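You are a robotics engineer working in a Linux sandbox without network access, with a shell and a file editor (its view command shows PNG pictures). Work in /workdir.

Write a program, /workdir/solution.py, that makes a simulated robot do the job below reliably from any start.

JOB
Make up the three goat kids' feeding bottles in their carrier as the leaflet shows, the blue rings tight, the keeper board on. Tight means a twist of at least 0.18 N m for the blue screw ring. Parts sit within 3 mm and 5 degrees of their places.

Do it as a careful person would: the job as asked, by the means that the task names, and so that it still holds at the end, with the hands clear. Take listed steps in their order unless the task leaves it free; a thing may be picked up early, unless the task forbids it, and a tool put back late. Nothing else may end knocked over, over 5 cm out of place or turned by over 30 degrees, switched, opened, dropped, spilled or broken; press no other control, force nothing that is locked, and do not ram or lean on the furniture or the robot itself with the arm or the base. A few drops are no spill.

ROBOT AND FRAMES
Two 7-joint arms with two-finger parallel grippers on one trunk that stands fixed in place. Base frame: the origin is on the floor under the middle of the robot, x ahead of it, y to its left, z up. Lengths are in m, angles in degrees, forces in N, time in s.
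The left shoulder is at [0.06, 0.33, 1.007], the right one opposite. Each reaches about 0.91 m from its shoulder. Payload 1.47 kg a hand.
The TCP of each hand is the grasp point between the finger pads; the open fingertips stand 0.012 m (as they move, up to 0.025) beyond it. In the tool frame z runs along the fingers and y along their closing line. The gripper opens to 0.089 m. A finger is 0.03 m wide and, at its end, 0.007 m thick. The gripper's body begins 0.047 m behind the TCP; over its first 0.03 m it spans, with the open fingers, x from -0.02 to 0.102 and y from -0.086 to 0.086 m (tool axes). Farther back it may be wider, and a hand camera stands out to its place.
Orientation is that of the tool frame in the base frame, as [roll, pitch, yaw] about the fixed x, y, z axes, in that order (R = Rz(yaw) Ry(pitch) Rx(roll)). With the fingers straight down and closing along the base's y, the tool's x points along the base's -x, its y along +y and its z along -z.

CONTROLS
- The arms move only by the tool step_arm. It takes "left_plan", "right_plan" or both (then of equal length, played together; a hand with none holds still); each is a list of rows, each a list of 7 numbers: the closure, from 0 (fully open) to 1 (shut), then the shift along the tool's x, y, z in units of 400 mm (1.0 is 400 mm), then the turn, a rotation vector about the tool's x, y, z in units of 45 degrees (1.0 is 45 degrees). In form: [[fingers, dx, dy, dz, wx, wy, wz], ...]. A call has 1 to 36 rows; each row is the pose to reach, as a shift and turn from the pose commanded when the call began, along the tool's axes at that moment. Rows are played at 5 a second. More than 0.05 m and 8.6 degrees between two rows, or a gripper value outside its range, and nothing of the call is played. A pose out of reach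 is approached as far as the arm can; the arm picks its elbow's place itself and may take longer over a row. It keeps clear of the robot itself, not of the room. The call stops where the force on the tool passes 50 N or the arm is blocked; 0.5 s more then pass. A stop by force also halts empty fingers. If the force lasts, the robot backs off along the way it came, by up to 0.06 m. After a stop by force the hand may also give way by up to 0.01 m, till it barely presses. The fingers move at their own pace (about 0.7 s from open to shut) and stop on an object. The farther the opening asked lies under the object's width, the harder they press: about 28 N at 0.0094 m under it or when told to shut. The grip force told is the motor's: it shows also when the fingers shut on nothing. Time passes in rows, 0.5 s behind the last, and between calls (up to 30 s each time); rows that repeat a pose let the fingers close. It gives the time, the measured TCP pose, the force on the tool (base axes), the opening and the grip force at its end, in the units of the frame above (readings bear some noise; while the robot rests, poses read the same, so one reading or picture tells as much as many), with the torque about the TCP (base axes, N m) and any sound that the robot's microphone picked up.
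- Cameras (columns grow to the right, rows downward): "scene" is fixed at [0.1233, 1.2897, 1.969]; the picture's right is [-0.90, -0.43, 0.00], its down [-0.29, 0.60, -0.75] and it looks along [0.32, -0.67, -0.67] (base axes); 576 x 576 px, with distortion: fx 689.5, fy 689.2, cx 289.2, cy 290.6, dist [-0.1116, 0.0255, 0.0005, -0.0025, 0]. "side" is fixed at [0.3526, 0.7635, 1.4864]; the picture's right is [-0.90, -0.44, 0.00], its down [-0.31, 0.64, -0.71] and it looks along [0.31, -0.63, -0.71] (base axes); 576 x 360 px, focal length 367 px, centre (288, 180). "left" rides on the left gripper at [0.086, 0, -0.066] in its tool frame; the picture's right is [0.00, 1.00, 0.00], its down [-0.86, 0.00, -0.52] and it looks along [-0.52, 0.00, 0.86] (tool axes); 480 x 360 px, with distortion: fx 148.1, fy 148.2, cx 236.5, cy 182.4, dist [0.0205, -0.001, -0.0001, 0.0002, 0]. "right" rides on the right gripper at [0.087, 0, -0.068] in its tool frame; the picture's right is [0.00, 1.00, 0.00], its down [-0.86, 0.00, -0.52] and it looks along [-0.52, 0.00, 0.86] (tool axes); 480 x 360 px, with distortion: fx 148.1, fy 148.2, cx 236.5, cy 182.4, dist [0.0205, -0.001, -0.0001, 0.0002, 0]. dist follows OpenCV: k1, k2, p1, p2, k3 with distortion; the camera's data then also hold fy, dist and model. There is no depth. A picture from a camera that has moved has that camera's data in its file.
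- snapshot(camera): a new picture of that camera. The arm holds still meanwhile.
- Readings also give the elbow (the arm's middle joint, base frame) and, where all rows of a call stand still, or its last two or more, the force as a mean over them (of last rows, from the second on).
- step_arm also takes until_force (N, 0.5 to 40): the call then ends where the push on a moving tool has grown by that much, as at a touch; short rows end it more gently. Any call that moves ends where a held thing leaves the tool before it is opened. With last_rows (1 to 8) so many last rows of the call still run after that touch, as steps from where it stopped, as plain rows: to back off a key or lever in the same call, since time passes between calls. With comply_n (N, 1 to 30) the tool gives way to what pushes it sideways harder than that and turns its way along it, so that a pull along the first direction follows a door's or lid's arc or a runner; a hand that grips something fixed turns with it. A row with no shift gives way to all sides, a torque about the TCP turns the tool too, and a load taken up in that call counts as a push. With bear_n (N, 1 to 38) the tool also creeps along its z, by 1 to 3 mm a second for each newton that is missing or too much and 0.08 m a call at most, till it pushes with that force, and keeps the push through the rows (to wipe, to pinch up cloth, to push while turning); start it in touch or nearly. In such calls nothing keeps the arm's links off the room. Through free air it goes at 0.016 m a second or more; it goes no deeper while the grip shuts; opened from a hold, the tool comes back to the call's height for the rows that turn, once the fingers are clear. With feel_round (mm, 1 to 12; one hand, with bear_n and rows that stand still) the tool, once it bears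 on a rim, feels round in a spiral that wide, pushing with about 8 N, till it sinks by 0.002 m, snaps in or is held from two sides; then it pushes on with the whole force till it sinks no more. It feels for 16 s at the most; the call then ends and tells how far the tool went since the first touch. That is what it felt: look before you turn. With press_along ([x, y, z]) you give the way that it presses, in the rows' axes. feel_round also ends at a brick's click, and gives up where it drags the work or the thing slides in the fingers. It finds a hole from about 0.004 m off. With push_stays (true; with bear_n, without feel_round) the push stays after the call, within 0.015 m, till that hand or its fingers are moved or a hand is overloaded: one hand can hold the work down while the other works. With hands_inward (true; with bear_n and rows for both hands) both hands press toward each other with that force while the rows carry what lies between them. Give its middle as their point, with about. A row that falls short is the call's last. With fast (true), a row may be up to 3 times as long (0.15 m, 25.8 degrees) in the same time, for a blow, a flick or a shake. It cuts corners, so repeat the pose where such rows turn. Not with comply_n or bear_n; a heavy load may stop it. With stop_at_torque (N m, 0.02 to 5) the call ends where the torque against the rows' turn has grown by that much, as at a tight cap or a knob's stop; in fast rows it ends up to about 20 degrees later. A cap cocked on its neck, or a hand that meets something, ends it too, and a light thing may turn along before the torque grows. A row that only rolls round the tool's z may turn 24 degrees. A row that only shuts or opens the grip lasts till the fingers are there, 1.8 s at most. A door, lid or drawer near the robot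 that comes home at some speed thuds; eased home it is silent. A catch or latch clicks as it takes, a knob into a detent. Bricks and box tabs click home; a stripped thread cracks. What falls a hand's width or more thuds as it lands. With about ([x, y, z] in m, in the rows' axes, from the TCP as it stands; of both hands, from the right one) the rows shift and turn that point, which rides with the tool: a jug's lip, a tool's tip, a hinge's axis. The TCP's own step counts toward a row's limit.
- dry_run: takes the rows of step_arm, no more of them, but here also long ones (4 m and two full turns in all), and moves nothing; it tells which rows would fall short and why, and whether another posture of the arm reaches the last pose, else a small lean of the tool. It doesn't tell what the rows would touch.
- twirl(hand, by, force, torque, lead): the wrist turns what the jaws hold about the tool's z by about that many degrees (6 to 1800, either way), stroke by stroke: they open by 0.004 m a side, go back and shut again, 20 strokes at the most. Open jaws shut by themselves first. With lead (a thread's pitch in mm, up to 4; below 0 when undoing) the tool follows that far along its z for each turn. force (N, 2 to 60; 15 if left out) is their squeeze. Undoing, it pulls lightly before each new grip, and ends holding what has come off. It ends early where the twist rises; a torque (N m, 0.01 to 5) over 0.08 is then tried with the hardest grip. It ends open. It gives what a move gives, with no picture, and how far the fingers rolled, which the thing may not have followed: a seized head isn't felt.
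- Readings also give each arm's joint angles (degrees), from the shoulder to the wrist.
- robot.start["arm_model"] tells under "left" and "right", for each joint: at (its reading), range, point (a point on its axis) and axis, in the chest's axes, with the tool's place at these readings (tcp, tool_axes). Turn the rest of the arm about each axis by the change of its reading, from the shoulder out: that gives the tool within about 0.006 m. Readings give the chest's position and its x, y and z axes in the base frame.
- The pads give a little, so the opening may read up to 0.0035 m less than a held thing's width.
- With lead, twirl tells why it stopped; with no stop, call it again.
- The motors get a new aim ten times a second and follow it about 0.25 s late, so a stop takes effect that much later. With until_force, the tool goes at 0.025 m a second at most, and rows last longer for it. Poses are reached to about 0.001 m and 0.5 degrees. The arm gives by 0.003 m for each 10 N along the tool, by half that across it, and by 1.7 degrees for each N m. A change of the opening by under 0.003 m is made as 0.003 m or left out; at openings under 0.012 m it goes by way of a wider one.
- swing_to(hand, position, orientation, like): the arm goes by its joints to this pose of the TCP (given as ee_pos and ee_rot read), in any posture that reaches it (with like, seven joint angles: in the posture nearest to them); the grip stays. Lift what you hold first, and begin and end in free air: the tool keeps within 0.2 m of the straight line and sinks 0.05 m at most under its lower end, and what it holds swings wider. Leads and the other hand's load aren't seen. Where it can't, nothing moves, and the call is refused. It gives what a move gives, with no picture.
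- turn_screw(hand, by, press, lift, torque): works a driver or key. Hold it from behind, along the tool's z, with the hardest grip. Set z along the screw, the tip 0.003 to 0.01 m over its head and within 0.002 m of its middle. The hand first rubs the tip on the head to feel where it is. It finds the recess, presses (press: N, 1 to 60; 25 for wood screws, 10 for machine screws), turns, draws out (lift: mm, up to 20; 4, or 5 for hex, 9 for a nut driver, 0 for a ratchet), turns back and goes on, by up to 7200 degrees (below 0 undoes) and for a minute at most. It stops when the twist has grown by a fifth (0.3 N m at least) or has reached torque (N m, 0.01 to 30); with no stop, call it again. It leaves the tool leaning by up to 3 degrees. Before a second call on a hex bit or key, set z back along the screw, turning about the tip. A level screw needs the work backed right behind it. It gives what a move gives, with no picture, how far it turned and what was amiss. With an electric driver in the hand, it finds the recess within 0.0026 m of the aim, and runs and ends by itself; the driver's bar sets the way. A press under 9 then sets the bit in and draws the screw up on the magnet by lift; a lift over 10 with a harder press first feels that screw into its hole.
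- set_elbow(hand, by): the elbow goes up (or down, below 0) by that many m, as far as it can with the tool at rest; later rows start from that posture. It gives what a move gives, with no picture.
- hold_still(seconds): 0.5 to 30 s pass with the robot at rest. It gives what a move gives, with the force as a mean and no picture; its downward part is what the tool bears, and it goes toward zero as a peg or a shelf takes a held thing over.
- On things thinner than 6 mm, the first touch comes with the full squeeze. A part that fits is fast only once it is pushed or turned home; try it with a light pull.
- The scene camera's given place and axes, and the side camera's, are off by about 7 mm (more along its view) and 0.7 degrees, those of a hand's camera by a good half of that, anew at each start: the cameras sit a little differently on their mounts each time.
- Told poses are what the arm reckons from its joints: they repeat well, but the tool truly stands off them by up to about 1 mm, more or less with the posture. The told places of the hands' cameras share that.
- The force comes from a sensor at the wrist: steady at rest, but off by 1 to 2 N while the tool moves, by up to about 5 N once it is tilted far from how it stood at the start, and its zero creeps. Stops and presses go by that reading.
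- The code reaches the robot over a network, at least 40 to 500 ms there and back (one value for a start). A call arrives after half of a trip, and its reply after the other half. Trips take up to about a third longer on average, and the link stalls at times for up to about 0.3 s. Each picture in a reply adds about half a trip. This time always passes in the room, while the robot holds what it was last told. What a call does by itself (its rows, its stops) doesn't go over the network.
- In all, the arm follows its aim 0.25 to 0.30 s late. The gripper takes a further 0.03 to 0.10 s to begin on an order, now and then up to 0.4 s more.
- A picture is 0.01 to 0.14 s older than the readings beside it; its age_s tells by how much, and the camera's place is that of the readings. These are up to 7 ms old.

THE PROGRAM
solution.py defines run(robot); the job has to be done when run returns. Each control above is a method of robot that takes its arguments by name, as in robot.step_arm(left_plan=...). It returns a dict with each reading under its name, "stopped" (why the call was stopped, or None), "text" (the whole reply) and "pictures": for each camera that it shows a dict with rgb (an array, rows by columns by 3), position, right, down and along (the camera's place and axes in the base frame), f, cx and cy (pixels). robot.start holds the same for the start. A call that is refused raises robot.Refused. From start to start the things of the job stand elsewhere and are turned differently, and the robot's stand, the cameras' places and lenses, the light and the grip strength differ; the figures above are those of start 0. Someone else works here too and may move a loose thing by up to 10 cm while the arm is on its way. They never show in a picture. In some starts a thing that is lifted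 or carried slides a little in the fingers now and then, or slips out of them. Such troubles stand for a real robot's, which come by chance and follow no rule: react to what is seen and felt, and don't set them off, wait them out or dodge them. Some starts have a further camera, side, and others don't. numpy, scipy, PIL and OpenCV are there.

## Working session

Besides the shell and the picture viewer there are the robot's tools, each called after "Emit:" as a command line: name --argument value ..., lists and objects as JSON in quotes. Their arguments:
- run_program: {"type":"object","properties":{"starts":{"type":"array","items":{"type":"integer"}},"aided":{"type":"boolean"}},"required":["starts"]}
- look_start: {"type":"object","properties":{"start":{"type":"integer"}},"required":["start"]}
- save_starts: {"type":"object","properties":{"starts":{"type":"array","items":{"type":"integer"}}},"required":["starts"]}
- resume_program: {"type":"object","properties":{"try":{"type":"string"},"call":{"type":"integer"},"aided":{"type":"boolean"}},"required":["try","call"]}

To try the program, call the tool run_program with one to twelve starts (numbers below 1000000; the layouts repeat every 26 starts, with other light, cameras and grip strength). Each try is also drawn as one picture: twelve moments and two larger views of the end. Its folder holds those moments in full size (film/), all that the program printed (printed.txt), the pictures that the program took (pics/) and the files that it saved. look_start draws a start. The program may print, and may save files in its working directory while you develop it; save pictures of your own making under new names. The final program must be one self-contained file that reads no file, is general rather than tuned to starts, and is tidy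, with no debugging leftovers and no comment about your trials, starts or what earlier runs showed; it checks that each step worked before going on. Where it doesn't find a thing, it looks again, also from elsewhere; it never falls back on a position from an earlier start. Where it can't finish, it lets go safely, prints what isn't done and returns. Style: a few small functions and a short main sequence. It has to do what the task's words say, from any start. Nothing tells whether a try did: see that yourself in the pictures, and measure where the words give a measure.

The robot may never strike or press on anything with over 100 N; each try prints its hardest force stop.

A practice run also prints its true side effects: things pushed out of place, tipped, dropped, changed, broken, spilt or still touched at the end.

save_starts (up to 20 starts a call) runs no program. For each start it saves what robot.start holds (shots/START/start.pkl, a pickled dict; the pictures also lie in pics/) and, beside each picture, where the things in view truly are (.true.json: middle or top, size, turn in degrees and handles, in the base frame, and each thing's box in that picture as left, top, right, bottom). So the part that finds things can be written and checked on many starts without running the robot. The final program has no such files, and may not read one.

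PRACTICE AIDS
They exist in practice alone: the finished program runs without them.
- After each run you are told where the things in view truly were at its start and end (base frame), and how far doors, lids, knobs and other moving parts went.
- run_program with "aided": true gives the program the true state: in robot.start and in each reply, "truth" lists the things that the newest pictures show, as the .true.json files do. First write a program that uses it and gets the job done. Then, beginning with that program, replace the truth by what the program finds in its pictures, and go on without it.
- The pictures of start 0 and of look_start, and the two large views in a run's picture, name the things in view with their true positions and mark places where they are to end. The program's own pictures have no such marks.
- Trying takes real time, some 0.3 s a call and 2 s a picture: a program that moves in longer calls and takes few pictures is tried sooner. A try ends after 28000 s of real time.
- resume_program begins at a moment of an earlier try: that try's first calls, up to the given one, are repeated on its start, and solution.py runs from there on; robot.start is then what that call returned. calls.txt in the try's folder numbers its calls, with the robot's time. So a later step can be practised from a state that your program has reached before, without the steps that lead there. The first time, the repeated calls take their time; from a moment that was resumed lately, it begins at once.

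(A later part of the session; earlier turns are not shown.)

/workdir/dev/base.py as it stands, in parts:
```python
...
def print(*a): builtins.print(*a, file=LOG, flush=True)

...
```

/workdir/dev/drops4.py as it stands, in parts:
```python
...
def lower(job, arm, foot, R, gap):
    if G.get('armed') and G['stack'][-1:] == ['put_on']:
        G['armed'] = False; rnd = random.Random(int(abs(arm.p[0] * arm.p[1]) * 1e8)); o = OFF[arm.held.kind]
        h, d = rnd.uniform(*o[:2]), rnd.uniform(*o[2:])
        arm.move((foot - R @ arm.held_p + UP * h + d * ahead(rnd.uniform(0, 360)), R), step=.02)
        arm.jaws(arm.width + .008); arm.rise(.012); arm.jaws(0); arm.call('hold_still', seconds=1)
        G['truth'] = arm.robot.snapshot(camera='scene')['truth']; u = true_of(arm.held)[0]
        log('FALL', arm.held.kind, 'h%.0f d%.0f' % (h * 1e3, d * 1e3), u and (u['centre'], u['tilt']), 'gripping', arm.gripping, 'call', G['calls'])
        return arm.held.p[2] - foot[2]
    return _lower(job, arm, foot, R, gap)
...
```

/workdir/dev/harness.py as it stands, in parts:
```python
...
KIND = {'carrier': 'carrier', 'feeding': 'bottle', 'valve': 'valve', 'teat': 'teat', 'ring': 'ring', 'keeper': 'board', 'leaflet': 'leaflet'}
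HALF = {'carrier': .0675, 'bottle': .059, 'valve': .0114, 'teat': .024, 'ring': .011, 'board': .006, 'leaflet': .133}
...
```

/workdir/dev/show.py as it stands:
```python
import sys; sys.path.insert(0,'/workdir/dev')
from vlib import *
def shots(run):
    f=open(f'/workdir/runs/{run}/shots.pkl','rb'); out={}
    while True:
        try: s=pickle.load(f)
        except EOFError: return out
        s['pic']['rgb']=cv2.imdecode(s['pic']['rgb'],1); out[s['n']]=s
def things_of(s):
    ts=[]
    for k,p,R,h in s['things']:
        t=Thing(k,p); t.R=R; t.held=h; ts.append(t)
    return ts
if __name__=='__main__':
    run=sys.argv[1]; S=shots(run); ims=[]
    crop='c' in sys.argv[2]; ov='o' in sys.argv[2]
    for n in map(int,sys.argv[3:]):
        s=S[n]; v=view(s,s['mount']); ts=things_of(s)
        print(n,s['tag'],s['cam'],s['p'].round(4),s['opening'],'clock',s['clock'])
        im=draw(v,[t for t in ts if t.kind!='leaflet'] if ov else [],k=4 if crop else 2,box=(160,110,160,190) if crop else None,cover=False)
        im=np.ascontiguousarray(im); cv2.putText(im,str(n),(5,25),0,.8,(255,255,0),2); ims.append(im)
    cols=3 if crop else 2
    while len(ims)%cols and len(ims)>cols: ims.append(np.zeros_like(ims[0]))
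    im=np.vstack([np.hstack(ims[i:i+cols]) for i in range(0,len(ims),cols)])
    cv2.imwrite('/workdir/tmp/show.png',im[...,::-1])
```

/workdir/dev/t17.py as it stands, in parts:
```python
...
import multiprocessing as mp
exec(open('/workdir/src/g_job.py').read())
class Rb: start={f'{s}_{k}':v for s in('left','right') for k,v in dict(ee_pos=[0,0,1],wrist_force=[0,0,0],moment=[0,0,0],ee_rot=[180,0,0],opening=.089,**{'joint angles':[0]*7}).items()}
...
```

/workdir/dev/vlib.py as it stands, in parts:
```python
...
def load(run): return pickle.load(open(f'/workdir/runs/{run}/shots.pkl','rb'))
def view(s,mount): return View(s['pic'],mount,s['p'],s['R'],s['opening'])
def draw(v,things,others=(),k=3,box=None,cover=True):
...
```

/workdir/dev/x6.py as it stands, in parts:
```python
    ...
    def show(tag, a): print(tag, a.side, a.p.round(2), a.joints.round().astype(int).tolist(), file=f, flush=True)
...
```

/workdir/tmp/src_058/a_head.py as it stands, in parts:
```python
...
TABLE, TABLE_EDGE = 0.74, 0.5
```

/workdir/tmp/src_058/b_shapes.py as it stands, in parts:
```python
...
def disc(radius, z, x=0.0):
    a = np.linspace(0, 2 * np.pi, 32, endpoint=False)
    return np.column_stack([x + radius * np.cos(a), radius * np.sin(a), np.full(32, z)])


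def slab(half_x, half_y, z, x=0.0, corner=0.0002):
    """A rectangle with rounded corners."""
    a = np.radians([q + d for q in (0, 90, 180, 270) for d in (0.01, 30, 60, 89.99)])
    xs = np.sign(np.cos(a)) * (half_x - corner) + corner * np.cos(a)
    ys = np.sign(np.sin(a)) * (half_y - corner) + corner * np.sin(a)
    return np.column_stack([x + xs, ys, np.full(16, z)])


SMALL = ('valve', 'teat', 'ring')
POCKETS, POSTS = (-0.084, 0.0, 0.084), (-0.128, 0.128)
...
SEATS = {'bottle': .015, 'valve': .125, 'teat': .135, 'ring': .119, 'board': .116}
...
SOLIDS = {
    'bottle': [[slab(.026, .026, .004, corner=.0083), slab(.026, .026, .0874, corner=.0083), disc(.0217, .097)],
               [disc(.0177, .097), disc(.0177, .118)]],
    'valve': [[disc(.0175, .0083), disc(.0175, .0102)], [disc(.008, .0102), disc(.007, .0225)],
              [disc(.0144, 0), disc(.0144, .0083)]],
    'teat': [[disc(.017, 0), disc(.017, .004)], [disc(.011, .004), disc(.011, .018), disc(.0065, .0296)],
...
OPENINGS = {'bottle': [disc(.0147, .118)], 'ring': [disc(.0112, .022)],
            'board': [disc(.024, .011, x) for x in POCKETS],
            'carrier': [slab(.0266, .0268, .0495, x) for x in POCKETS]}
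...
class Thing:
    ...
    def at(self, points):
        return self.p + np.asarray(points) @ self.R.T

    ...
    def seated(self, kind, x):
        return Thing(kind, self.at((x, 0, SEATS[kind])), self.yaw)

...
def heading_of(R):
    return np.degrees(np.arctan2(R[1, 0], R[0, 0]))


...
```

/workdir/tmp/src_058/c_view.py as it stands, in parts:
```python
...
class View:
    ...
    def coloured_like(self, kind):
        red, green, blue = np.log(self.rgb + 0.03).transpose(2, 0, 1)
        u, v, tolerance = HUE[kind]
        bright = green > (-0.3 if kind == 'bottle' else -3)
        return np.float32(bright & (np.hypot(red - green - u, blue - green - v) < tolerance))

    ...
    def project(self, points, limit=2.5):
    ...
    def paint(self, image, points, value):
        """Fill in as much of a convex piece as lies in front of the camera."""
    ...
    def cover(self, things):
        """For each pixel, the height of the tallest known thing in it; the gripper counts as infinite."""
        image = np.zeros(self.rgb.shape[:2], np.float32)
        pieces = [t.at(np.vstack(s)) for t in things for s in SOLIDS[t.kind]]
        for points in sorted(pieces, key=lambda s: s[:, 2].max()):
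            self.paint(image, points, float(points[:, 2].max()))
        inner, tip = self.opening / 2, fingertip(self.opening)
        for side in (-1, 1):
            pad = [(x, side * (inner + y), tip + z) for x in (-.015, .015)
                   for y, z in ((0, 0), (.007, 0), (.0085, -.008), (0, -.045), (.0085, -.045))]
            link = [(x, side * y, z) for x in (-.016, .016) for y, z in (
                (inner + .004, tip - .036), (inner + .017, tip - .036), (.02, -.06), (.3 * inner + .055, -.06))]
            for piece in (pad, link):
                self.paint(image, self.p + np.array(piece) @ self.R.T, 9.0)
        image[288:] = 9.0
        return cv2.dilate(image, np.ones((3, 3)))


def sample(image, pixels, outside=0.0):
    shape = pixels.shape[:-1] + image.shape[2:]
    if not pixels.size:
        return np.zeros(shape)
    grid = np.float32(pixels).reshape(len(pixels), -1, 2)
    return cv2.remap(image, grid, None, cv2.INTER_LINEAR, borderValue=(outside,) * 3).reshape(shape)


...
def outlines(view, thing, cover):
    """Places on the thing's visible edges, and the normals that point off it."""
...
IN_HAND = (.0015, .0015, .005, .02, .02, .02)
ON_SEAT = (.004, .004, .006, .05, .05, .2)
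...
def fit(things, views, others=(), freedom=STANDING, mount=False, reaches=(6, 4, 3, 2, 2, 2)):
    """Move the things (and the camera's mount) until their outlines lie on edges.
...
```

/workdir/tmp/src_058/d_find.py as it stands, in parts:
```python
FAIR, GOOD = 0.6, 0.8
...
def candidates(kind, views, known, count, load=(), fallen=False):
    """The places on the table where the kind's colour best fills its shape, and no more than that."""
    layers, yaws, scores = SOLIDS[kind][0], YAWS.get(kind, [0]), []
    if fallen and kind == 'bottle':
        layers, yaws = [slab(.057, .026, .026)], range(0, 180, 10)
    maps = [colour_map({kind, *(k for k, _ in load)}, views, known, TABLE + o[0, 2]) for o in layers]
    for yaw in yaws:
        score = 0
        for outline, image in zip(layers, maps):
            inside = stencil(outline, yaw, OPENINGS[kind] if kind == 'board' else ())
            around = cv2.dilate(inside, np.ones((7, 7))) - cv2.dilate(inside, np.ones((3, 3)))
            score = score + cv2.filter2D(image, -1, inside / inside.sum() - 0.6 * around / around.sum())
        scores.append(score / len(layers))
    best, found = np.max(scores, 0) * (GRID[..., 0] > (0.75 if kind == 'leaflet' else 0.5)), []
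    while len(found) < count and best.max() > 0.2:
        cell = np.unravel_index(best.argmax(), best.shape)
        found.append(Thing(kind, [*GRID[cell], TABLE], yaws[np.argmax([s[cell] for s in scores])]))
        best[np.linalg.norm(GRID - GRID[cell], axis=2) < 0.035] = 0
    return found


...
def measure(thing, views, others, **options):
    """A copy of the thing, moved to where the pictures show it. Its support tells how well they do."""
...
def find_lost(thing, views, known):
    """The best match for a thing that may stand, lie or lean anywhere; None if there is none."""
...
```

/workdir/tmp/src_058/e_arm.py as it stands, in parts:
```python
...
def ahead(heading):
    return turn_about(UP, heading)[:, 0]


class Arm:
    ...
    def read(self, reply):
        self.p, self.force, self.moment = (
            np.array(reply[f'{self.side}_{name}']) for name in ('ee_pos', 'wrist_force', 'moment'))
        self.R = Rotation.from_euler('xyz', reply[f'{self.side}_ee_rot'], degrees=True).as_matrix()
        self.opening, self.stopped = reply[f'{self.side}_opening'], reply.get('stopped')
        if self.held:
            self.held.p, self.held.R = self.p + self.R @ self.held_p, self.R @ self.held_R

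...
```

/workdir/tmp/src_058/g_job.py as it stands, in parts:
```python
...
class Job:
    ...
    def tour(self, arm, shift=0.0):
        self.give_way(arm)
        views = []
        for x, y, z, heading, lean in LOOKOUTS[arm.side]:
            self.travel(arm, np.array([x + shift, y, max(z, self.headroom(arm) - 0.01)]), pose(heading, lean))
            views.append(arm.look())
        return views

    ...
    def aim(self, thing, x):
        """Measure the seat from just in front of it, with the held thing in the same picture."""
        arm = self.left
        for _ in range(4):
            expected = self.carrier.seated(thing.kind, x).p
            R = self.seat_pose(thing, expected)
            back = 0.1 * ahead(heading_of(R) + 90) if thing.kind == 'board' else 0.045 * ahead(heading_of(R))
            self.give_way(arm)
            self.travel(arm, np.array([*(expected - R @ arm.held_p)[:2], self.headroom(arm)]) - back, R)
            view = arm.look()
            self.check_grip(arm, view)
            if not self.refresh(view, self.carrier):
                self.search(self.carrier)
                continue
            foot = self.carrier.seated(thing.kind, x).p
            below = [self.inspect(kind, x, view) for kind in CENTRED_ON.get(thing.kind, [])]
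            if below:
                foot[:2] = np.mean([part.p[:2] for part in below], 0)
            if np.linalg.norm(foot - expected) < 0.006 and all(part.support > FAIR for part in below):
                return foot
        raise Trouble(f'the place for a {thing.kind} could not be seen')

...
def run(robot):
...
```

```bash
cd /workdir; for d in runs/059*; do echo "== $d $(grep -c DONE $d/log.txt)"; grep -E "FALL|sits.*False|sits board|SEARCHED|TROUBLE|REJ|UNSEEN|take.*False|set_down|Error|SLIP|DROP|TEXT|screwed" $d/log.txt | sed -E 's/ q\[[^]]*\]//; s/ f \[[^]]*\]//; s/gripping //' | cut -c1-120 | head -36; done
```

```text
== runs/059_start139 13
 225.5 take #27 left False valve [ 0.664 -0.06   0.74 ] h-35 l15 open 0.0281
 349.1 FALL teat h21 d2 ([0.731, 0.18, 0.899], 0) False call 175
 525.7   screwed twist 0.34
 567.3 set_down right [ 0.718 -0.081  0.821]
 603.2 FALL ring h25 d4 ([0.73, 0.178, 0.876], 1) False call 313
 703.5   screwed twist 0.26
 743.1 set_down right [ 0.719 -0.08   0.821]
 869.7   screwed twist 0.41
 901.8 FALL board h29 d2 ([0.732, 0.18, 0.862], 0) False call 474
 905.3   sits board True ([0.732, 0.18, 0.862], 0)
== runs/059_start140 13
 159.0    TEXT 70 fit_part/put_on/aim stopped in row 4 (left hand): the held thing left the tool; the commanded pose is 
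 159.0    DROP left [0.7912, 0.3963, 1.0098] 0.0 bottle {'name': 'square feeding bottle', 'centre': [0.901, 0.34, 0.773]
 159.0 TROUBLE in aim the left arm stopped: stopped in row 4 (left hand): the held thing left the tool; the commanded po
 198.5   SEARCHED bottle e[-3.2 0.8 1.6] tilt90/88 y-1.4 s0.97/513
 252.2 set_down left [0.653 0.386 0.844]
 289.2   SEARCHED bottle e[-2.1 -0.4 0.7] tilt90/88 y-2.7 s0.97/513
 333.4 set_down left [0.618 0.382 0.859]
 369.5   SEARCHED bottle e[0.3 -0.4 -0.0] tilt0/0 y-0.3 s0.97/513
 555.0    TEXT 285 fit_part/put_on heard: thud
 555.0    DROP left [0.7064, 0.1908, 0.9476] 0.0196 teat {'name': 'red rubber teat', 'centre': [0.701, 0.104, 0.899], 's
 561.5 FALL teat h20 d4 ([0.701, 0.104, 0.899], 0) False call 291
 598.6   SEARCHED teat e[0.7 0.7 0.0] tilt0/0 s0.99/248
 598.6   sits teat False ([0.6, 0.267, 0.764], 0)
 598.6 TROUBLE in fit_part a teat did not stay in its place call 314
 793.2   screwed twist 0.33
 831.9 set_down right [ 0.718 -0.079  0.821]
 866.9 FALL ring h27 d4 ([0.711, 0.188, 0.876], 0) False call 467
 965.8   screwed twist 0.34
1000.9 set_down right [ 0.719 -0.08   0.821]
1122.9   screwed twist 0.27
1150.8 FALL board h29 d3 ([0.712, 0.188, 0.862], 0) False call 625
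1154.3   sits board True ([0.712, 0.188, 0.862], 0)
== runs/059_start141 7
 277.8 FALL teat h20 d2 ([0.705, 0.105, 0.899], 0) False call 160
 396.0 TROUBLE in search a teat is lost call 227
 410.8   UNSEEN #69 teat e[-12.6 85.2 0.0] tilt0/0 s0.95/262
 412.5   UNSEEN #70 teat e[-12.6 85.2 0.0] tilt0/0 s0.95/262
 527.5 TROUBLE in search a teat is lost call 297
 542.9   UNSEEN #98 teat e[-12.6 85.2 0.0] tilt0/0 s0.95/262
 544.6   UNSEEN #99 teat e[-12.6 85.2 0.0] tilt0/0 s0.95/262
 659.5 TROUBLE in search a teat is lost call 367
 675.5   UNSEEN #127 teat e[-12.6 85.2 0.0] tilt0/0 s0.95/262
 677.2   UNSEEN #128 teat e[-12.6 85.2 0.0] tilt0/0 s0.95/262
 794.4 TROUBLE in search a teat is lost call 437
 810.8   UNSEEN #156 teat e[-12.6 85.2 0.0] tilt0/0 s0.95/262
 812.5   UNSEEN #157 teat e[-12.6 85.2 0.0] tilt0/0 s0.95/262
 929.6 TROUBLE in search a teat is lost call 507
 929.6 TROUBLE gave up a teat is lost
== runs/059_start142 9
 298.3 FALL teat h20 d3 ([0.735, 0.137, 0.899], 0) False call 161
 362.4    SLIP? #48 ring e[-2.8 -0.7 0.4] tilt0/0 s0.74/514 open 0.0436
 376.5 set_down right [ 0.7   -0.1    0.821]
 403.5 TROUBLE in aim the place for a ring could not be seen call 224
 421.3 set_down left [0.776 0.36  0.821]
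 442.7 TROUBLE in aim the place for a ring could not be seen call 251
 460.5 set_down left [0.778 0.36  0.82 ]
 481.0 TROUBLE in aim the place for a ring could not be seen call 277
 495.2 set_down left [0.778 0.36  0.82 ]
 517.3 TROUBLE in aim the place for a ring could not be seen call 301
 532.6 set_down left [0.777 0.361 0.821]
 552.2 TROUBLE in aim the place for a ring could not be seen call 324
 552.2 TROUBLE gave up the place for a ring could not be seen
 569.8 set_down left [0.779 0.36  0.821]
```

```bash
cd /workdir; sed -E 's/ q\[[^]]*\]//' runs/059_start142/log.txt | awk '$1>330 && $1<425' | cut -c1-170
cat > dev/t38.py <<'EOF'
import sys; sys.path.insert(0,'/workdir/dev')
from show import *
S=shots('059_start142'); ims=[]
for n,s in S.items():
    if not s['tag'].endswith('aim') or not 380<s['clock']<445: continue
    v=view(s,s['mount']); ts=things_of(s); car=ts[0]; x=.084
    for kind in ('bottle','teat'):
        seat=car.seated(kind,x)
        others=[t for t in ts if t.kind!=kind and not (np.linalg.norm((t.p-seat.p)[:2])<.01 and SEATS.get(t.kind,9)<=SEATS[kind] and not t.held)]
        t=copy.copy(seat); fit([t],[v],others); pl,no=outlines(v,t,v.cover(others))
        print(n,kind,'s%.2f/%d'%(t.support,t.seen),(1000*(t.p-seat.p)).round(1),'colour %.2f'%sample(v.coloured_like(kind),v.project(pl)-2*no).mean())
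        if len(ims)<3: ims.append(draw(v,[t],others,k=4,box=(160,110,160,190),cover=False))
cv2.imwrite('tmp/show.png',np.hstack(ims)[...,::-1])
EOF
python3 dev/t38.py
```

```text
 331.0   lower teat short 10.8 lat [0.7 0.3] f [ 0.4  0.1 -0.4] stop True call 182 
 333.5   sits teat True ([0.721, 0.221, 0.899], 0)
 333.5 DONE #45 teat call 185
 358.4 take #47 right True ring [ 0.77  -0.075  0.76 ] h30 l15 open 0.0436
 362.4    SLIP? #48 ring e[-2.8 -0.7 0.4] tilt0/0 s0.74/514 open 0.0436
 374.0   lower ring short -0.4 lat [0.3 0.4] f [-1.1 -0.2  1.2] stop True call 204 
 376.5 set_down right [ 0.7   -0.1    0.821]
 395.0 take #50 left True ring [ 0.704 -0.099  0.761] h-34 l20 open 0.0431
 403.5 TROUBLE in aim the place for a ring could not be seen call 224
 418.8   lower ring short 0.3 lat [0.5 0.0] f [ 0.6  0.2 -0.2] stop True call 231 
 421.3 set_down left [0.776 0.36  0.821]
51 bottle s1.00/60 [3.3 1.5 0. ] colour 0.73
51 teat s0.53/42 [ 0.8 -0.3 -0. ] colour 0.55
52 bottle s1.00/63 [-0.2  0.5  0. ] colour 0.75
52 teat s0.54/42 [ 1.7  0.  -0. ] colour 0.52
53 bottle s1.00/63 [-0.2  0.3  0. ] colour 0.68
53 teat s0.48/42 [ 0. -0. -0.] colour 0.69
54 bottle s1.00/63 [-0.1  0.6  0. ] colour 0.71
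54 teat s0.50/42 [ 1.3  0.6 -0. ] colour 0.64
58 bottle s0.91/64 [-0.4  0.1  0. ] colour 0.65
58 teat s0.48/43 [-0.8  0.7 -0. ] colour 0.70
59 bottle s0.99/65 [-0.1 -0.1  0. ] colour 0.69
59 teat s0.54/43 [ 1.7  0.1 -0. ] colour 0.61
60 bottle s0.99/66 [-0.   0.6  0. ] colour 0.67
60 teat s0.42/43 [ 0.1 -0.4 -0. ] colour 0.68
61 bottle s1.00/66 [-0.1  0.4  0. ] colour 0.71
61 teat s0.44/43 [-0.7  0.2 -0. ] colour 0.73
```

View /workdir/tmp/show.png

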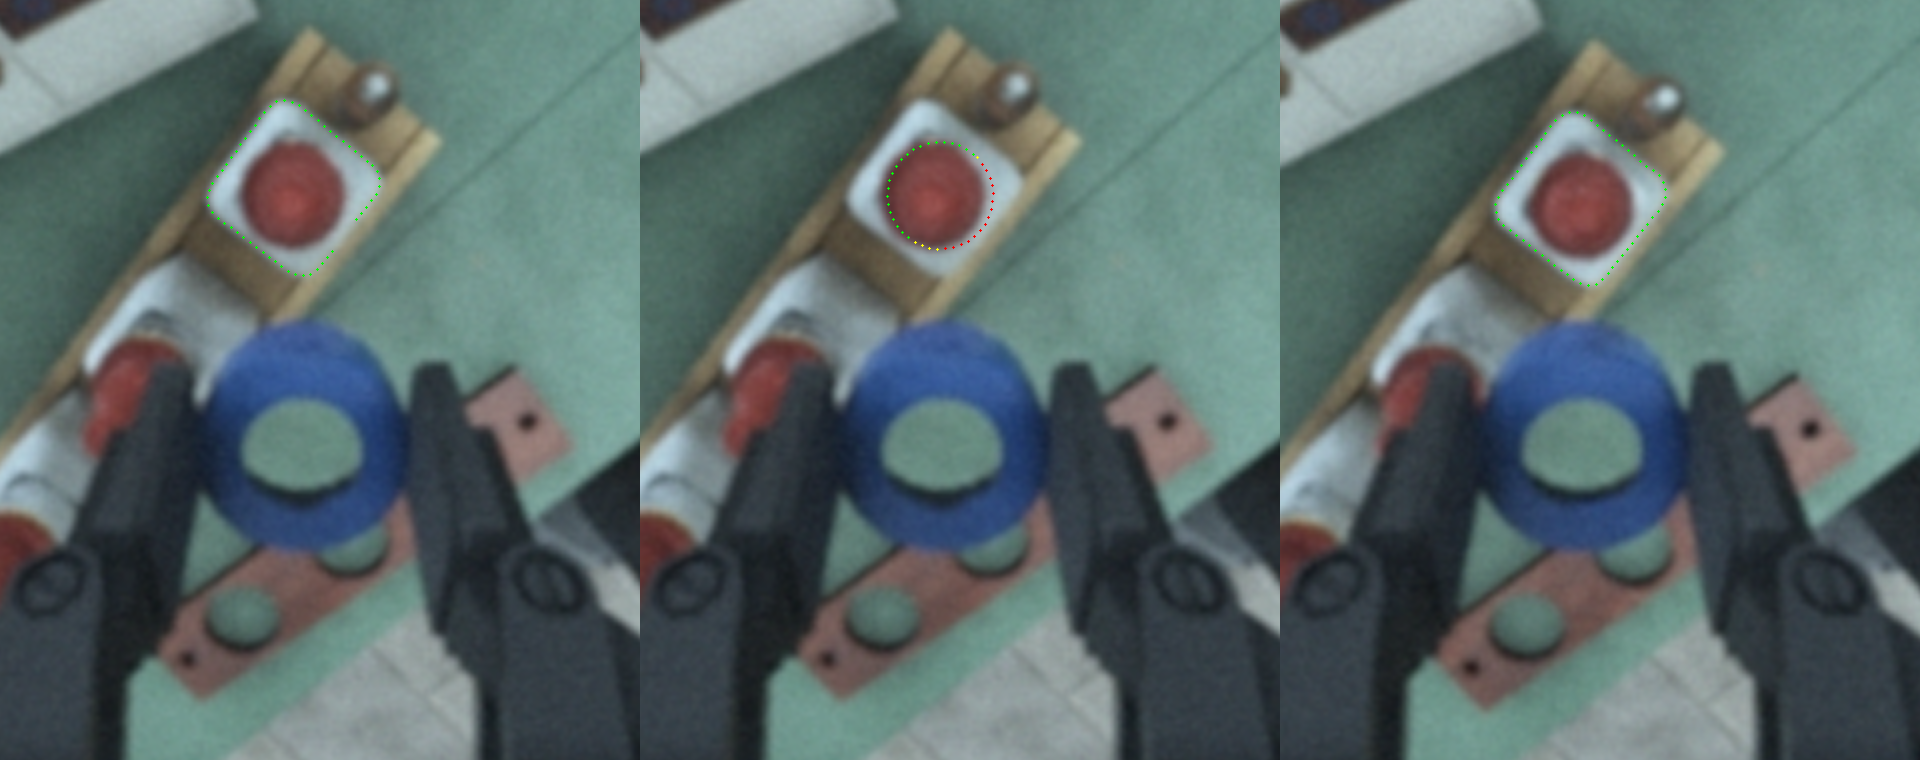

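```bash
cd /workdir; cat > dev/t39.py <<'EOF'
"""Supports and errors of the single-view measurements, per run, sorted by blur."""
import sys; sys.path.insert(0,'/workdir/dev')
from show import *
from collections import defaultdict
from multiprocessing import Pool
def blur(s):
    g=cv2.cvtColor(s['pic']['rgb'],cv2.COLOR_RGB2GRAY).astype(np.float32)
    f=lambda k: np.percentile(np.hypot(*np.gradient(cv2.GaussianBlur(g,(0,0),k))),99.5)
    return f(2.0)/f(0.6)
def truth_err(s,t):
    us=[u for u in s['truth'] if any(k in u['name'] and w==t.kind for k,w in KIND.items()) and 'leaflet' not in u['name']]
    if not us: return None
    return min((t.at((0,0,HALF[t.kind]))-u['centre'] for u in us),key=np.linalg.norm)
def one(run):
    out=defaultdict(list)
    try: S=shots(run)
    except Exception: return run,0,out
    for n,s in S.items():
        tag=s['tag'].split('/')[-1]
        if s['cam']!='left' or tag not in ('aim','sits','try_to_take'): continue
        v=view(s,s['mount']); ts=things_of(s); car=next(t for t in ts if t.kind=='carrier'); held=[t for t in ts if t.held]
        def rec(name,t):
            e=truth_err(s,t)
            if e is not None and np.linalg.norm(e[:2])<.005: out[name].append((t.support,*(1000*e)))
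        def inspect(kind,x,**o):
            seat=car.seated(kind,x)
            return measure(seat,[v],[t for t in ts if t.held or not(np.linalg.norm((t.p-seat.p)[:2])<.01 and t.kind in SEATS and SEATS[t.kind]<=SEATS[kind])],**o)
        if tag=='aim' and held:
            h=held[0]; rec('held '+h.kind,measure(h,[v],[],freedom=IN_HAND,reaches=(8,6,4,3,2,2)))
            x=min(POCKETS,key=lambda x:np.linalg.norm((car.seated('bottle',x).p-h.p-.045*ahead(heading_of(s['R'])))[:2]))
            for k in {'valve':['bottle'],'teat':['valve'],'ring':['bottle','teat']}.get(h.kind,[]): rec(h.kind+'>'+k,inspect(k,x))
        elif tag=='sits':
            k='valve' if .02<s['opening']<.022 else 'teat' if s['opening']<.02 else 'bottle' if s['opening']<.05 else 'board'
            x=min(POCKETS,key=lambda x:np.linalg.norm((car.seated('bottle',x).p-s['p'])[:2]))
            if not run.startswith(('057','058')) or k!='valve': rec('sits '+k,inspect(k,x,freedom=ON_SEAT))
        elif tag=='try_to_take':
            t=min(ts,key=lambda t:np.linalg.norm((t.p-s['p'])[:2]))
            if t.upright: rec('take '+t.kind,measure(t,[v],[u for u in ts if u is not t]))
    return run,np.mean([blur(s) for s in list(S.values())[4:9]]),dict(out)
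if __name__=='__main__':
    runs=[r.split('/')[-1] for p in ('028','029','030','033','056','059') for r in sorted(glob.glob('runs/'+p+'*'))]
    with Pool(2) as P: R=sorted(P.map(one,runs),key=lambda r:r[1])
    pickle.dump(R,open('tmp/t39_%s.pkl'%sys.argv[1],'wb'))
    print(len(R),'runs; blur',np.round([r[1] for r in R],2)[::4],'blurriest',[(r[0],round(float(r[1]),2)) for r in R[-4:]])
    for name in sorted({k for r in R for k in r[2]}):
        line='%-13s'%name
        for part in (R[:len(R)//2],R[len(R)//2:-5],R[-5:]):
            a=np.array([x for r in part for x in r[2].get(name,[])]).reshape(-1,4)
            if len(a): line+=' | n%3d s %.2f/%.2f xy %.1f/%.1f z %4.1f..%4.1f'%(len(a),a[:,0].min(),np.median(a[:,0]),np.median(np.hypot(a[:,1],a[:,2])),np.hypot(a[:,1],a[:,2]).max(),a[:,3].min(),a[:,3].max())
        print(line)
EOF
time python3 dev/t39.py old
```

```text
42 runs; blur [0.   0.43 0.44 0.46 0.49 0.5  0.51 0.52 0.53 0.56 0.58] blurriest [('056_start131', 0.56), ('028_start62', 0.57), ('056_start124', 0.58), ('059_start142', 0.59)]
held board    | n 16 s 0.75/0.82 xy 0.6/1.5 z -1.2.. 2.1 | n 15 s 0.77/0.81 xy 0.6/1.3 z -1.1.. 2.0 | n  4 s 0.78/0.81 xy 0.5/0.9 z -0.7.. 0.9
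held bottle   | n 54 s 0.76/0.90 xy 0.9/2.1 z -0.4.. 6.4 | n 48 s 0.76/0.96 xy 1.0/2.3 z -1.2.. 3.2 | n 15 s 0.79/0.93 xy 1.0/2.3 z  0.0.. 2.8
held ring     | n 52 s 0.95/1.00 xy 0.6/2.0 z -0.7.. 1.9 | n 45 s 0.95/0.99 xy 0.7/2.1 z -0.4.. 1.3 | n 32 s 0.95/1.00 xy 0.7/1.9 z -1.4.. 0.7
held teat     | n 53 s 0.15/0.52 xy 1.0/3.2 z -4.8.. 8.2 | n 48 s 0.32/0.51 xy 0.9/3.0 z -4.8.. 7.9 | n 15 s 0.25/0.51 xy 0.8/1.7 z -4.0.. 6.1
held valve    | n 62 s 0.40/0.70 xy 0.8/2.2 z -1.8.. 2.8 | n 48 s 0.60/0.70 xy 0.7/2.1 z -1.4.. 2.4 | n 15 s 0.56/0.65 xy 0.8/1.6 z -0.3.. 2.9
ring>bottle   | n 52 s 0.95/1.00 xy 0.8/2.0 z -0.0.. 0.0 | n 45 s 0.97/1.00 xy 0.7/2.2 z -0.0.. 0.0 | n 32 s 0.91/0.99 xy 0.6/1.3 z  0.0.. 0.0
ring>teat     | n 52 s 0.62/0.96 xy 1.0/2.1 z -0.0.. 0.0 | n 45 s 0.74/0.94 xy 0.9/2.1 z -0.0.. 0.0 | n 32 s 0.32/0.54 xy 1.2/3.2 z  0.0.. 0.0
sits board    | n 16 s 0.95/0.96 xy 1.2/2.1 z  0.3.. 1.1 | n 15 s 0.95/0.97 xy 0.8/1.7 z  0.2.. 1.4 | n  4 s 0.97/0.98 xy 0.6/1.0 z  0.4.. 0.5
sits bottle   | n 54 s 0.96/1.00 xy 0.8/2.3 z  0.0.. 2.5 | n 48 s 0.98/1.00 xy 0.7/1.7 z -0.2.. 2.1 | n 15 s 0.97/1.00 xy 0.7/1.9 z -0.6.. 1.8
sits teat     | n 52 s 0.66/0.95 xy 1.0/3.0 z -5.4.. 6.3 | n 47 s 0.84/0.97 xy 0.8/1.7 z -5.3.. 2.9 | n 15 s 0.77/0.97 xy 0.9/3.7 z -3.8.. 0.5
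sits valve    | n 53 s 0.81/1.00 xy 0.9/4.3 z -10.8.. 0.9 | n 48 s 1.00/1.00 xy 0.9/2.0 z -2.1.. 0.7 | n 15 s 1.00/1.00 xy 0.9/1.4 z -1.8.. 0.2
take board    | n 83 s 0.92/0.97 xy 0.7/1.9 z -0.0.. 0.0 | n 30 s 0.92/0.98 xy 0.7/1.5 z -0.0.. 0.0 | n  8 s 0.95/0.98 xy 0.8/1.0 z -0.0..-0.0
take bottle   | n115 s 0.72/0.98 xy 0.8/2.4 z -0.0.. 0.0 | n102 s 0.85/1.00 xy 0.7/1.9 z -0.0.. 0.0 | n 30 s 0.79/0.99 xy 0.6/1.8 z -0.0.. 0.0
take ring     | n104 s 0.88/0.99 xy 0.8/2.1 z -0.0.. 0.0 | n 94 s 0.87/0.99 xy 0.7/1.9 z -0.0.. 0.0 | n 34 s 0.89/0.99 xy 0.8/2.0 z -0.0.. 0.0
take teat     | n104 s 0.65/1.00 xy 0.7/2.3 z -0.0.. 0.0 | n 94 s 0.80/0.99 xy 0.7/1.6 z -0.0.. 0.0 | n 30 s 0.79/0.98 xy 0.9/1.7 z -0.0.. 0.0
take valve    | n115 s 0.00/1.00 xy 0.7/3.4 z -4.6.. 0.4 | n 97 s 0.89/1.00 xy 0.7/1.5 z  0.4.. 0.4 | n 32 s 0.99/1.00 xy 0.8/1.7 z  0.4.. 0.4
teat>valve    | n 53 s 1.00/1.00 xy 0.8/1.7 z  0.4.. 0.4 | n 48 s 1.00/1.00 xy 0.6/1.4 z  0.4.. 0.4 | n 15 s 1.00/1.00 xy 0.7/1.2 z  0.4.. 0.4
valve>bottle  | n 62 s 0.68/0.99 xy 0.9/1.9 z -0.0.. 0.0 | n 48 s 0.98/1.00 xy 0.7/1.6 z -0.0.. 0.0 | n 15 s 0.98/1.00 xy 0.6/1.7 z -0.0.. 0.0
real	0m54.051s
user	1m34.678s
sys	0m1.279s
```

```bash
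cd /workdir; python3 - <<'EOF'
def sub(path, a, b):
    s = open(path).read(); assert s.count(a) == 1, (path, a, s.count(a)); open(path, 'w').write(s.replace(a, b))
sub('src/g_job.py', '''            if below:
                foot[:2] = np.mean([part.p[:2] for part in below], 0)
            if np.linalg.norm(foot - expected) < 0.006 and all(part.support > FAIR for part in below):
''', '''            shown = [part.p[:2] for part in below if part.support > FAIR]
            if shown:
                foot[:2] = np.mean(shown, 0)
            if np.linalg.norm(foot - expected) < 0.006 and (shown or not below):
''')
sub('src/d_find.py', '''    if fallen and kind == 'bottle':
        layers, yaws = [slab(.057, .026, .026)], range(0, 180, 10)
''', '''    if fallen:
        layers, yaws = ([slab(.057, .026, .026)], range(0, 180, 10)) if kind == 'bottle' else ([disc(.017, .014)], [0])
''')
sub('src/c_view.py', '''        pieces = [t.at(np.vstack(s)) for t in things for s in SOLIDS[t.kind]]
        for points in sorted(pieces, key=lambda s: s[:, 2].max()):
            self.paint(image, points, float(points[:, 2].max()))
''', '''        pieces = [(t.at(np.vstack(s)), 1) for t in things for s in SOLIDS[t.kind]]
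        holes = [(t.at(rim), 0) for t in things if t.kind == 'board' and t.p[2] < TABLE + 0.002
                 for rim in OPENINGS['board']]
        for points, solid in sorted(pieces + holes, key=lambda piece: piece[0][:, 2].max()):
            self.paint(image, points, solid * float(points[:, 2].max()))
''')
EOF
cat > dev/t40.py <<'EOF'
"""find_lost on every recorded search tour."""
import sys; sys.path.insert(0,'/workdir/dev')
from show import *
from multiprocessing import Pool
def one(run):
    out=[]
    try: S=shots(run)
    except Exception: return out
    groups=[]; last=-9
    for n,s in S.items():
        if not s['tag'].endswith('search/tour'): continue
        if n!=last+1 or (s['cam']=='left' and S[last]['cam']=='right') or len(groups[-1])>=9: groups.append([])
        groups[-1].append(n); last=n
    for g in groups[:4]:
        s=S[g[0]]; ts=things_of(s); truth={(u['name'],tuple(np.round(u['centre'],2))):u for n in g for u in S[n]['truth']}.values()
        def match(t):
            us=[u for u in truth if t.kind in u['name'] and 'carrier' not in u['name']]
            return min([(np.linalg.norm(t.at((0,0,HALF[t.kind]))-u['centre'])+abs(u['tilt']-t.tilt)/2000,k,u) for k,u in enumerate(us)],default=(9,0,None))
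        small=[t for t in ts if t.kind in SMALL and not t.held]
        if not small: continue
        lost=max(small,key=lambda t:match(t)[0])
        if match(lost)[0]<.008: continue
        f=find_lost(lost,[view(S[n],S[n]['mount']) for n in g],[t for t in ts if t is not lost])
        out.append((run,g[0],lost.kind)+((None,) if f is None else (round(1000*float(match(f)[0]),1),match(f)[2]['tilt'],round(float(f.support),2))))
    return out
runs=[r.split('/')[-1] for p in ('023','024','025','026','028','029','030','033','034','056','057','059') for r in sorted(glob.glob('runs/'+p+'*'))]
with Pool(2) as P: R=sum(P.map(one,runs,1),[])
pickle.dump(R,open('tmp/t40_%s.pkl'%sys.argv[1],'wb')); print(len(R),'searches;',sum(r[3] is not None and r[3]<8 for r in R),'right;',sum(r[3] is None for r in R),'none')
EOF
(SRC=tmp/src_058 python3 dev/t40.py old; python3 dev/t40.py new) 2>&1 | tail; python3 - <<'EOF'
import pickle
a,b=(pickle.load(open(f'/workdir/tmp/t40_{k}.pkl','rb')) for k in ('old','new'))
ok=lambda r:r[3] is not None and r[3]<8
for x,y in zip(a,b):
    if not(ok(x) and ok(y)): print(x[:3],x[3:],y[3:])
EOF
```

```text
Traceback (most recent call last):
  File "/workdir/dev/t40.py", line 27, in <module>
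    with Pool(2) as P: R=sum(P.map(one,runs,1),[])
                             ~~~~~^^^^^^^^^^^^
TypeError: 'NoneType' object is not subscriptableTraceback (most recent call last):
  File "<stdin>", line 2, in <module>
  File "<stdin>", line 2, in <genexpr>
FileNotFoundError: [Errno 2] No such file or directory: '/workdir/tmp/t40_old.pkl'
```

```bash
cd /workdir; sed -i "s/match(f)\[2\]\['tilt'\]/(match(f)[2] or {}).get('tilt')/" dev/t40.py
(SRC=tmp/src_058 python3 dev/t40.py old; python3 dev/t40.py new) 2>&1 | tail -5; python3 - <<'EOF'
import pickle
a,b=(pickle.load(open(f'/workdir/tmp/t40_{k}.pkl','rb')) for k in ('old','new'))
ok=lambda r:r[3] is not None and r[3]<8
for x,y in zip(a,b):
    if not(ok(x) and ok(y)): print(x[:3],x[3:],y[3:])
EOF
```

```text
50 searches; 37 right; 11 none
50 searches; 41 right; 7 none
('023_start13', 39, 'teat') (None,) (None,)
('023_start17', 39, 'teat') (None,) (None,)
('023_start17', 80, 'ring') (9000.0, None, 0.99) (9000.0, None, 0.99)
('023_start20', 61, 'teat') (None,) (None,)
('023_start21', 24, 'valve') (None,) (None,)
('025_start18', 52, 'ring') (9000.0, None, 0.84) (9000.0, None, 0.84)
('056_start127', 32, 'valve') (None,) (None,)
('056_start127', 41, 'valve') (None,) (None,)
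('056_start127', 50, 'valve') (None,) (None,)
('059_start141', 42, 'teat') (None,) (3.1, 106, 0.81)
('059_start141', 51, 'teat') (None,) (2.6, 106, 0.84)
('059_start141', 60, 'teat') (None,) (5.9, 106, 0.89)
('059_start141', 71, 'teat') (None,) (2.7, 106, 0.81)
```

```bash
cd /workdir; cp tmp/src_058/c_view.py src/c_view.py; python3 dev/t40.py new; diff -ru tmp/src_036 src | grep -v "^ " | grep -v "^@@" | cut -c1-130; awk 'length>120' src/*.py; python3 -m pyflakes <(cat src/*.py) 2>&1 | head
```

```text
50 searches; 41 right; 7 none
diff -ru tmp/src_036/b_shapes.py src/b_shapes.py
--- tmp/src_036/b_shapes.py	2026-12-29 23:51:16.403606597 +0000
+++ src/b_shapes.py	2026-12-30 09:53:25.101124176 +0000
-        return self.tilt < 20
+        return self.tilt < 8
+
+    @property
+    def fallen(self):
+        return self.tilt > 55
diff -ru tmp/src_036/c_view.py src/c_view.py
--- tmp/src_036/c_view.py	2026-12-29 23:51:16.403629407 +0000
+++ src/c_view.py	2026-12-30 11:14:22.371781425 +0000
+ASKEW = (.01, .01, .008, .25, .25, .2)
diff -ru tmp/src_036/d_find.py src/d_find.py
--- tmp/src_036/d_find.py	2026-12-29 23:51:16.403648757 +0000
+++ src/d_find.py	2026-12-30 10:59:19.872913428 +0000
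-    if fallen and kind == 'bottle':
-        layers, yaws = [slab(.057, .026, .026)], range(0, 180, 10)
+    if fallen:
+        layers, yaws = ([slab(.057, .026, .026)], range(0, 180, 10)) if kind == 'bottle' else ([disc(.017, .014)], [0])
+def has_its_colour(thing, views, others):
+    """Whether the pictures show the kind's colour inside the thing's outline."""
+    hits = []
+    for view in views:
+        places, normals = outlines(view, thing, view.cover(others))
+        hits.extend(sample(view.coloured_like(thing.kind), view.project(places) - 2 * normals))
+    return sum(hits) > 0.2 * len(hits)
+
+
+def shows_bore(view, valve):
+    """Whether the dark bore shows in the middle of the valve's stem, as it does unless the valve is cocked."""
+    bore, stem = (sample(view.rgb[..., 0], view.project(valve.at(disc(r, .0225)))).min() for r in (.0005, .0045))
+    return bore < 0.85 * stem
+
+
+    if thing.kind in SMALL and not has_its_colour(trial, views, others):
+        trial.support = 0.0
+def askew_poses(seated):
+    """The ways in which a part may have caught on its seat."""
+    for pointing, tilt in product(range(0, 360, 45), (10, 30)):
+        thing = copy.copy(seated)
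+        thing.p, thing.R = seated.p + UP * 0.003, turn_about(ahead(pointing), tilt) @ seated.R
+        yield thing
+
+
+def nearest(views, thing):
+    return sorted(views, key=lambda view: np.linalg.norm(view.eye - thing.p))[:5]
+
+
-        nearest = sorted(views, key=lambda view: np.linalg.norm(view.eye - guess.p))[:5]
-        trials = [measure(fallen, nearest, known, freedom=LYING) for fallen in fallen_poses(guess)]
+        trials = [measure(fallen, nearest(views, guess), known, freedom=LYING) for fallen in fallen_poses(guess)]
-        found += [measure(guess, nearest, known)] if kind in SMALL else []
+        found += [measure(guess, nearest(views, guess), known)] if kind in SMALL else []
+    if thing.p[2] > TABLE + 0.01:
+        found += [measure(askew, nearest(views, thing), known, freedom=ASKEW) for askew in askew_poses(thing)]
-    best = measure(thing, views, others, freedom=STANDING if thing.upright else LYING)
+    best = measure(thing, views, others, freedom=LYING if thing.fallen else STANDING)
diff -ru tmp/src_036/f_plan.py src/f_plan.py
--- tmp/src_036/f_plan.py	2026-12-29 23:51:16.403687967 +0000
+++ src/f_plan.py	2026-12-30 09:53:10.985604250 +0000
-    return GRIPS[thing.kind][1] if thing.upright else np.ptp(thing.corners @ ahead(thing.pointing + 90))
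+    return np.ptp(thing.corners @ ahead(thing.pointing + 90)) if thing.fallen else GRIPS[thing.kind][1]
-    if thing.upright:
-        corner = thing.p + UP * GRIPS[thing.kind][0]
-    else:
-        corner = thing.at((0, 0, WAISTS[thing.kind]))
+    if thing.fallen:
+        corner, up = thing.at((0, 0, WAISTS[thing.kind])), UP
-    tip = corner + UP * 0.015 * abs(R[2, 0]) + np.copysign(0.005, R[2, 0]) * ahead(heading_of(R))
+    else:
+        corner, up = thing.at((0, 0, GRIPS[thing.kind][0])), thing.R[:, 2]
+    slope = up @ R[:, 0]
+    tip = corner + up * 0.015 * abs(slope) + np.copysign(0.005, slope) * np.cross(up, R[:, 1])
diff -ru tmp/src_036/g_job.py src/g_job.py
--- tmp/src_036/g_job.py	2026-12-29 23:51:16.403672187 +0000
+++ src/g_job.py	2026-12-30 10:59:19.872339677 +0000
-        return measure(self.carrier.seated(kind, x), [view], self.loose + others, **options)
+        others += [t for t in self.loose if t.kind != kind]
+        return measure(self.carrier.seated(kind, x), [view], others, **options)
-        elif 20 < thing.tilt < 165:
+        elif not thing.upright and thing.tilt < 165:
-        """The grip has to let a fallen part be tipped up, and a square one be lined up with the carrier."""
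+        """The grip has to let a tilted part be tipped up, and a square one be lined up with the carrier."""
-            return best_tipping(pose(heading, lean).T @ thing.R)[0] / 3
+            tilt, last_lean = best_tipping(pose(heading, lean).T @ thing.R)
+            return tilt / 3 + (0 if thing.fallen else abs(last_lean - 15) / 3)
-        square = arm.held and arm.held.kind not in SMALL and arm.held.upright
+        square = arm.held and arm.held.kind not in SMALL and not arm.held.fallen
-            if below:
-                foot[:2] = np.mean([part.p[:2] for part in below], 0)
-            if np.linalg.norm(foot - expected) < 0.006 and all(part.support > FAIR for part in below):
+            shown = [part.p[:2] for part in below if part.support > FAIR]
+            if shown:
+                foot[:2] = np.mean(shown, 0)
+            if np.linalg.norm(foot - expected) < 0.006 and (shown or not below):
-    def sits(self, kind, x):
-        """Look whether a part that was let go sits in its place."""
-        part = self.inspect(kind, x, self.left.look(), freedom=ON_SEAT)
-        offset = part.p - self.carrier.seated(kind, x).p
-        return part.support > FAIR and np.hypot(*offset[:2]) < 0.004 and abs(offset[2]) < (
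-            0.008 if kind == 'teat' else 0.005)
+    def is_home(self, part, x):
+        offset, sunk = part.p - self.carrier.seated(part.kind, x).p, 0.008 if part.kind == 'teat' else 0.005
+        return part.upright and np.hypot(*offset[:2]) < 0.004 and abs(offset[2]) < sunk
+
+    def sits(self, thing, x):
+        """Look whether a part that was let go is in its place: from above, and if in doubt from all round."""
+        view = self.left.look()
+        part = self.inspect(thing.kind, x, view, freedom=ON_SEAT)
+        if part.support > FAIR and self.is_home(part, x) and (part.kind != 'valve' or shows_bore(view, part)):
+            return True
+        self.search(thing)
+        return self.is_home(thing, x)
-        self.loose.remove(thing)
-        if kind != 'ring' and not self.sits(kind, x):
-            self.loose.append(thing)
+        if kind != 'ring' and not self.sits(thing, x):
+        self.loose.remove(thing)
python3.13: No module named pyflakes
```

```bash
cd /workdir; dev/mk; rm -rf tmp/src_060; cp -r src tmp/src_060; grep -c "harness\|truth\|open(" solution.py
```

```text
1131 solution.py
0
```

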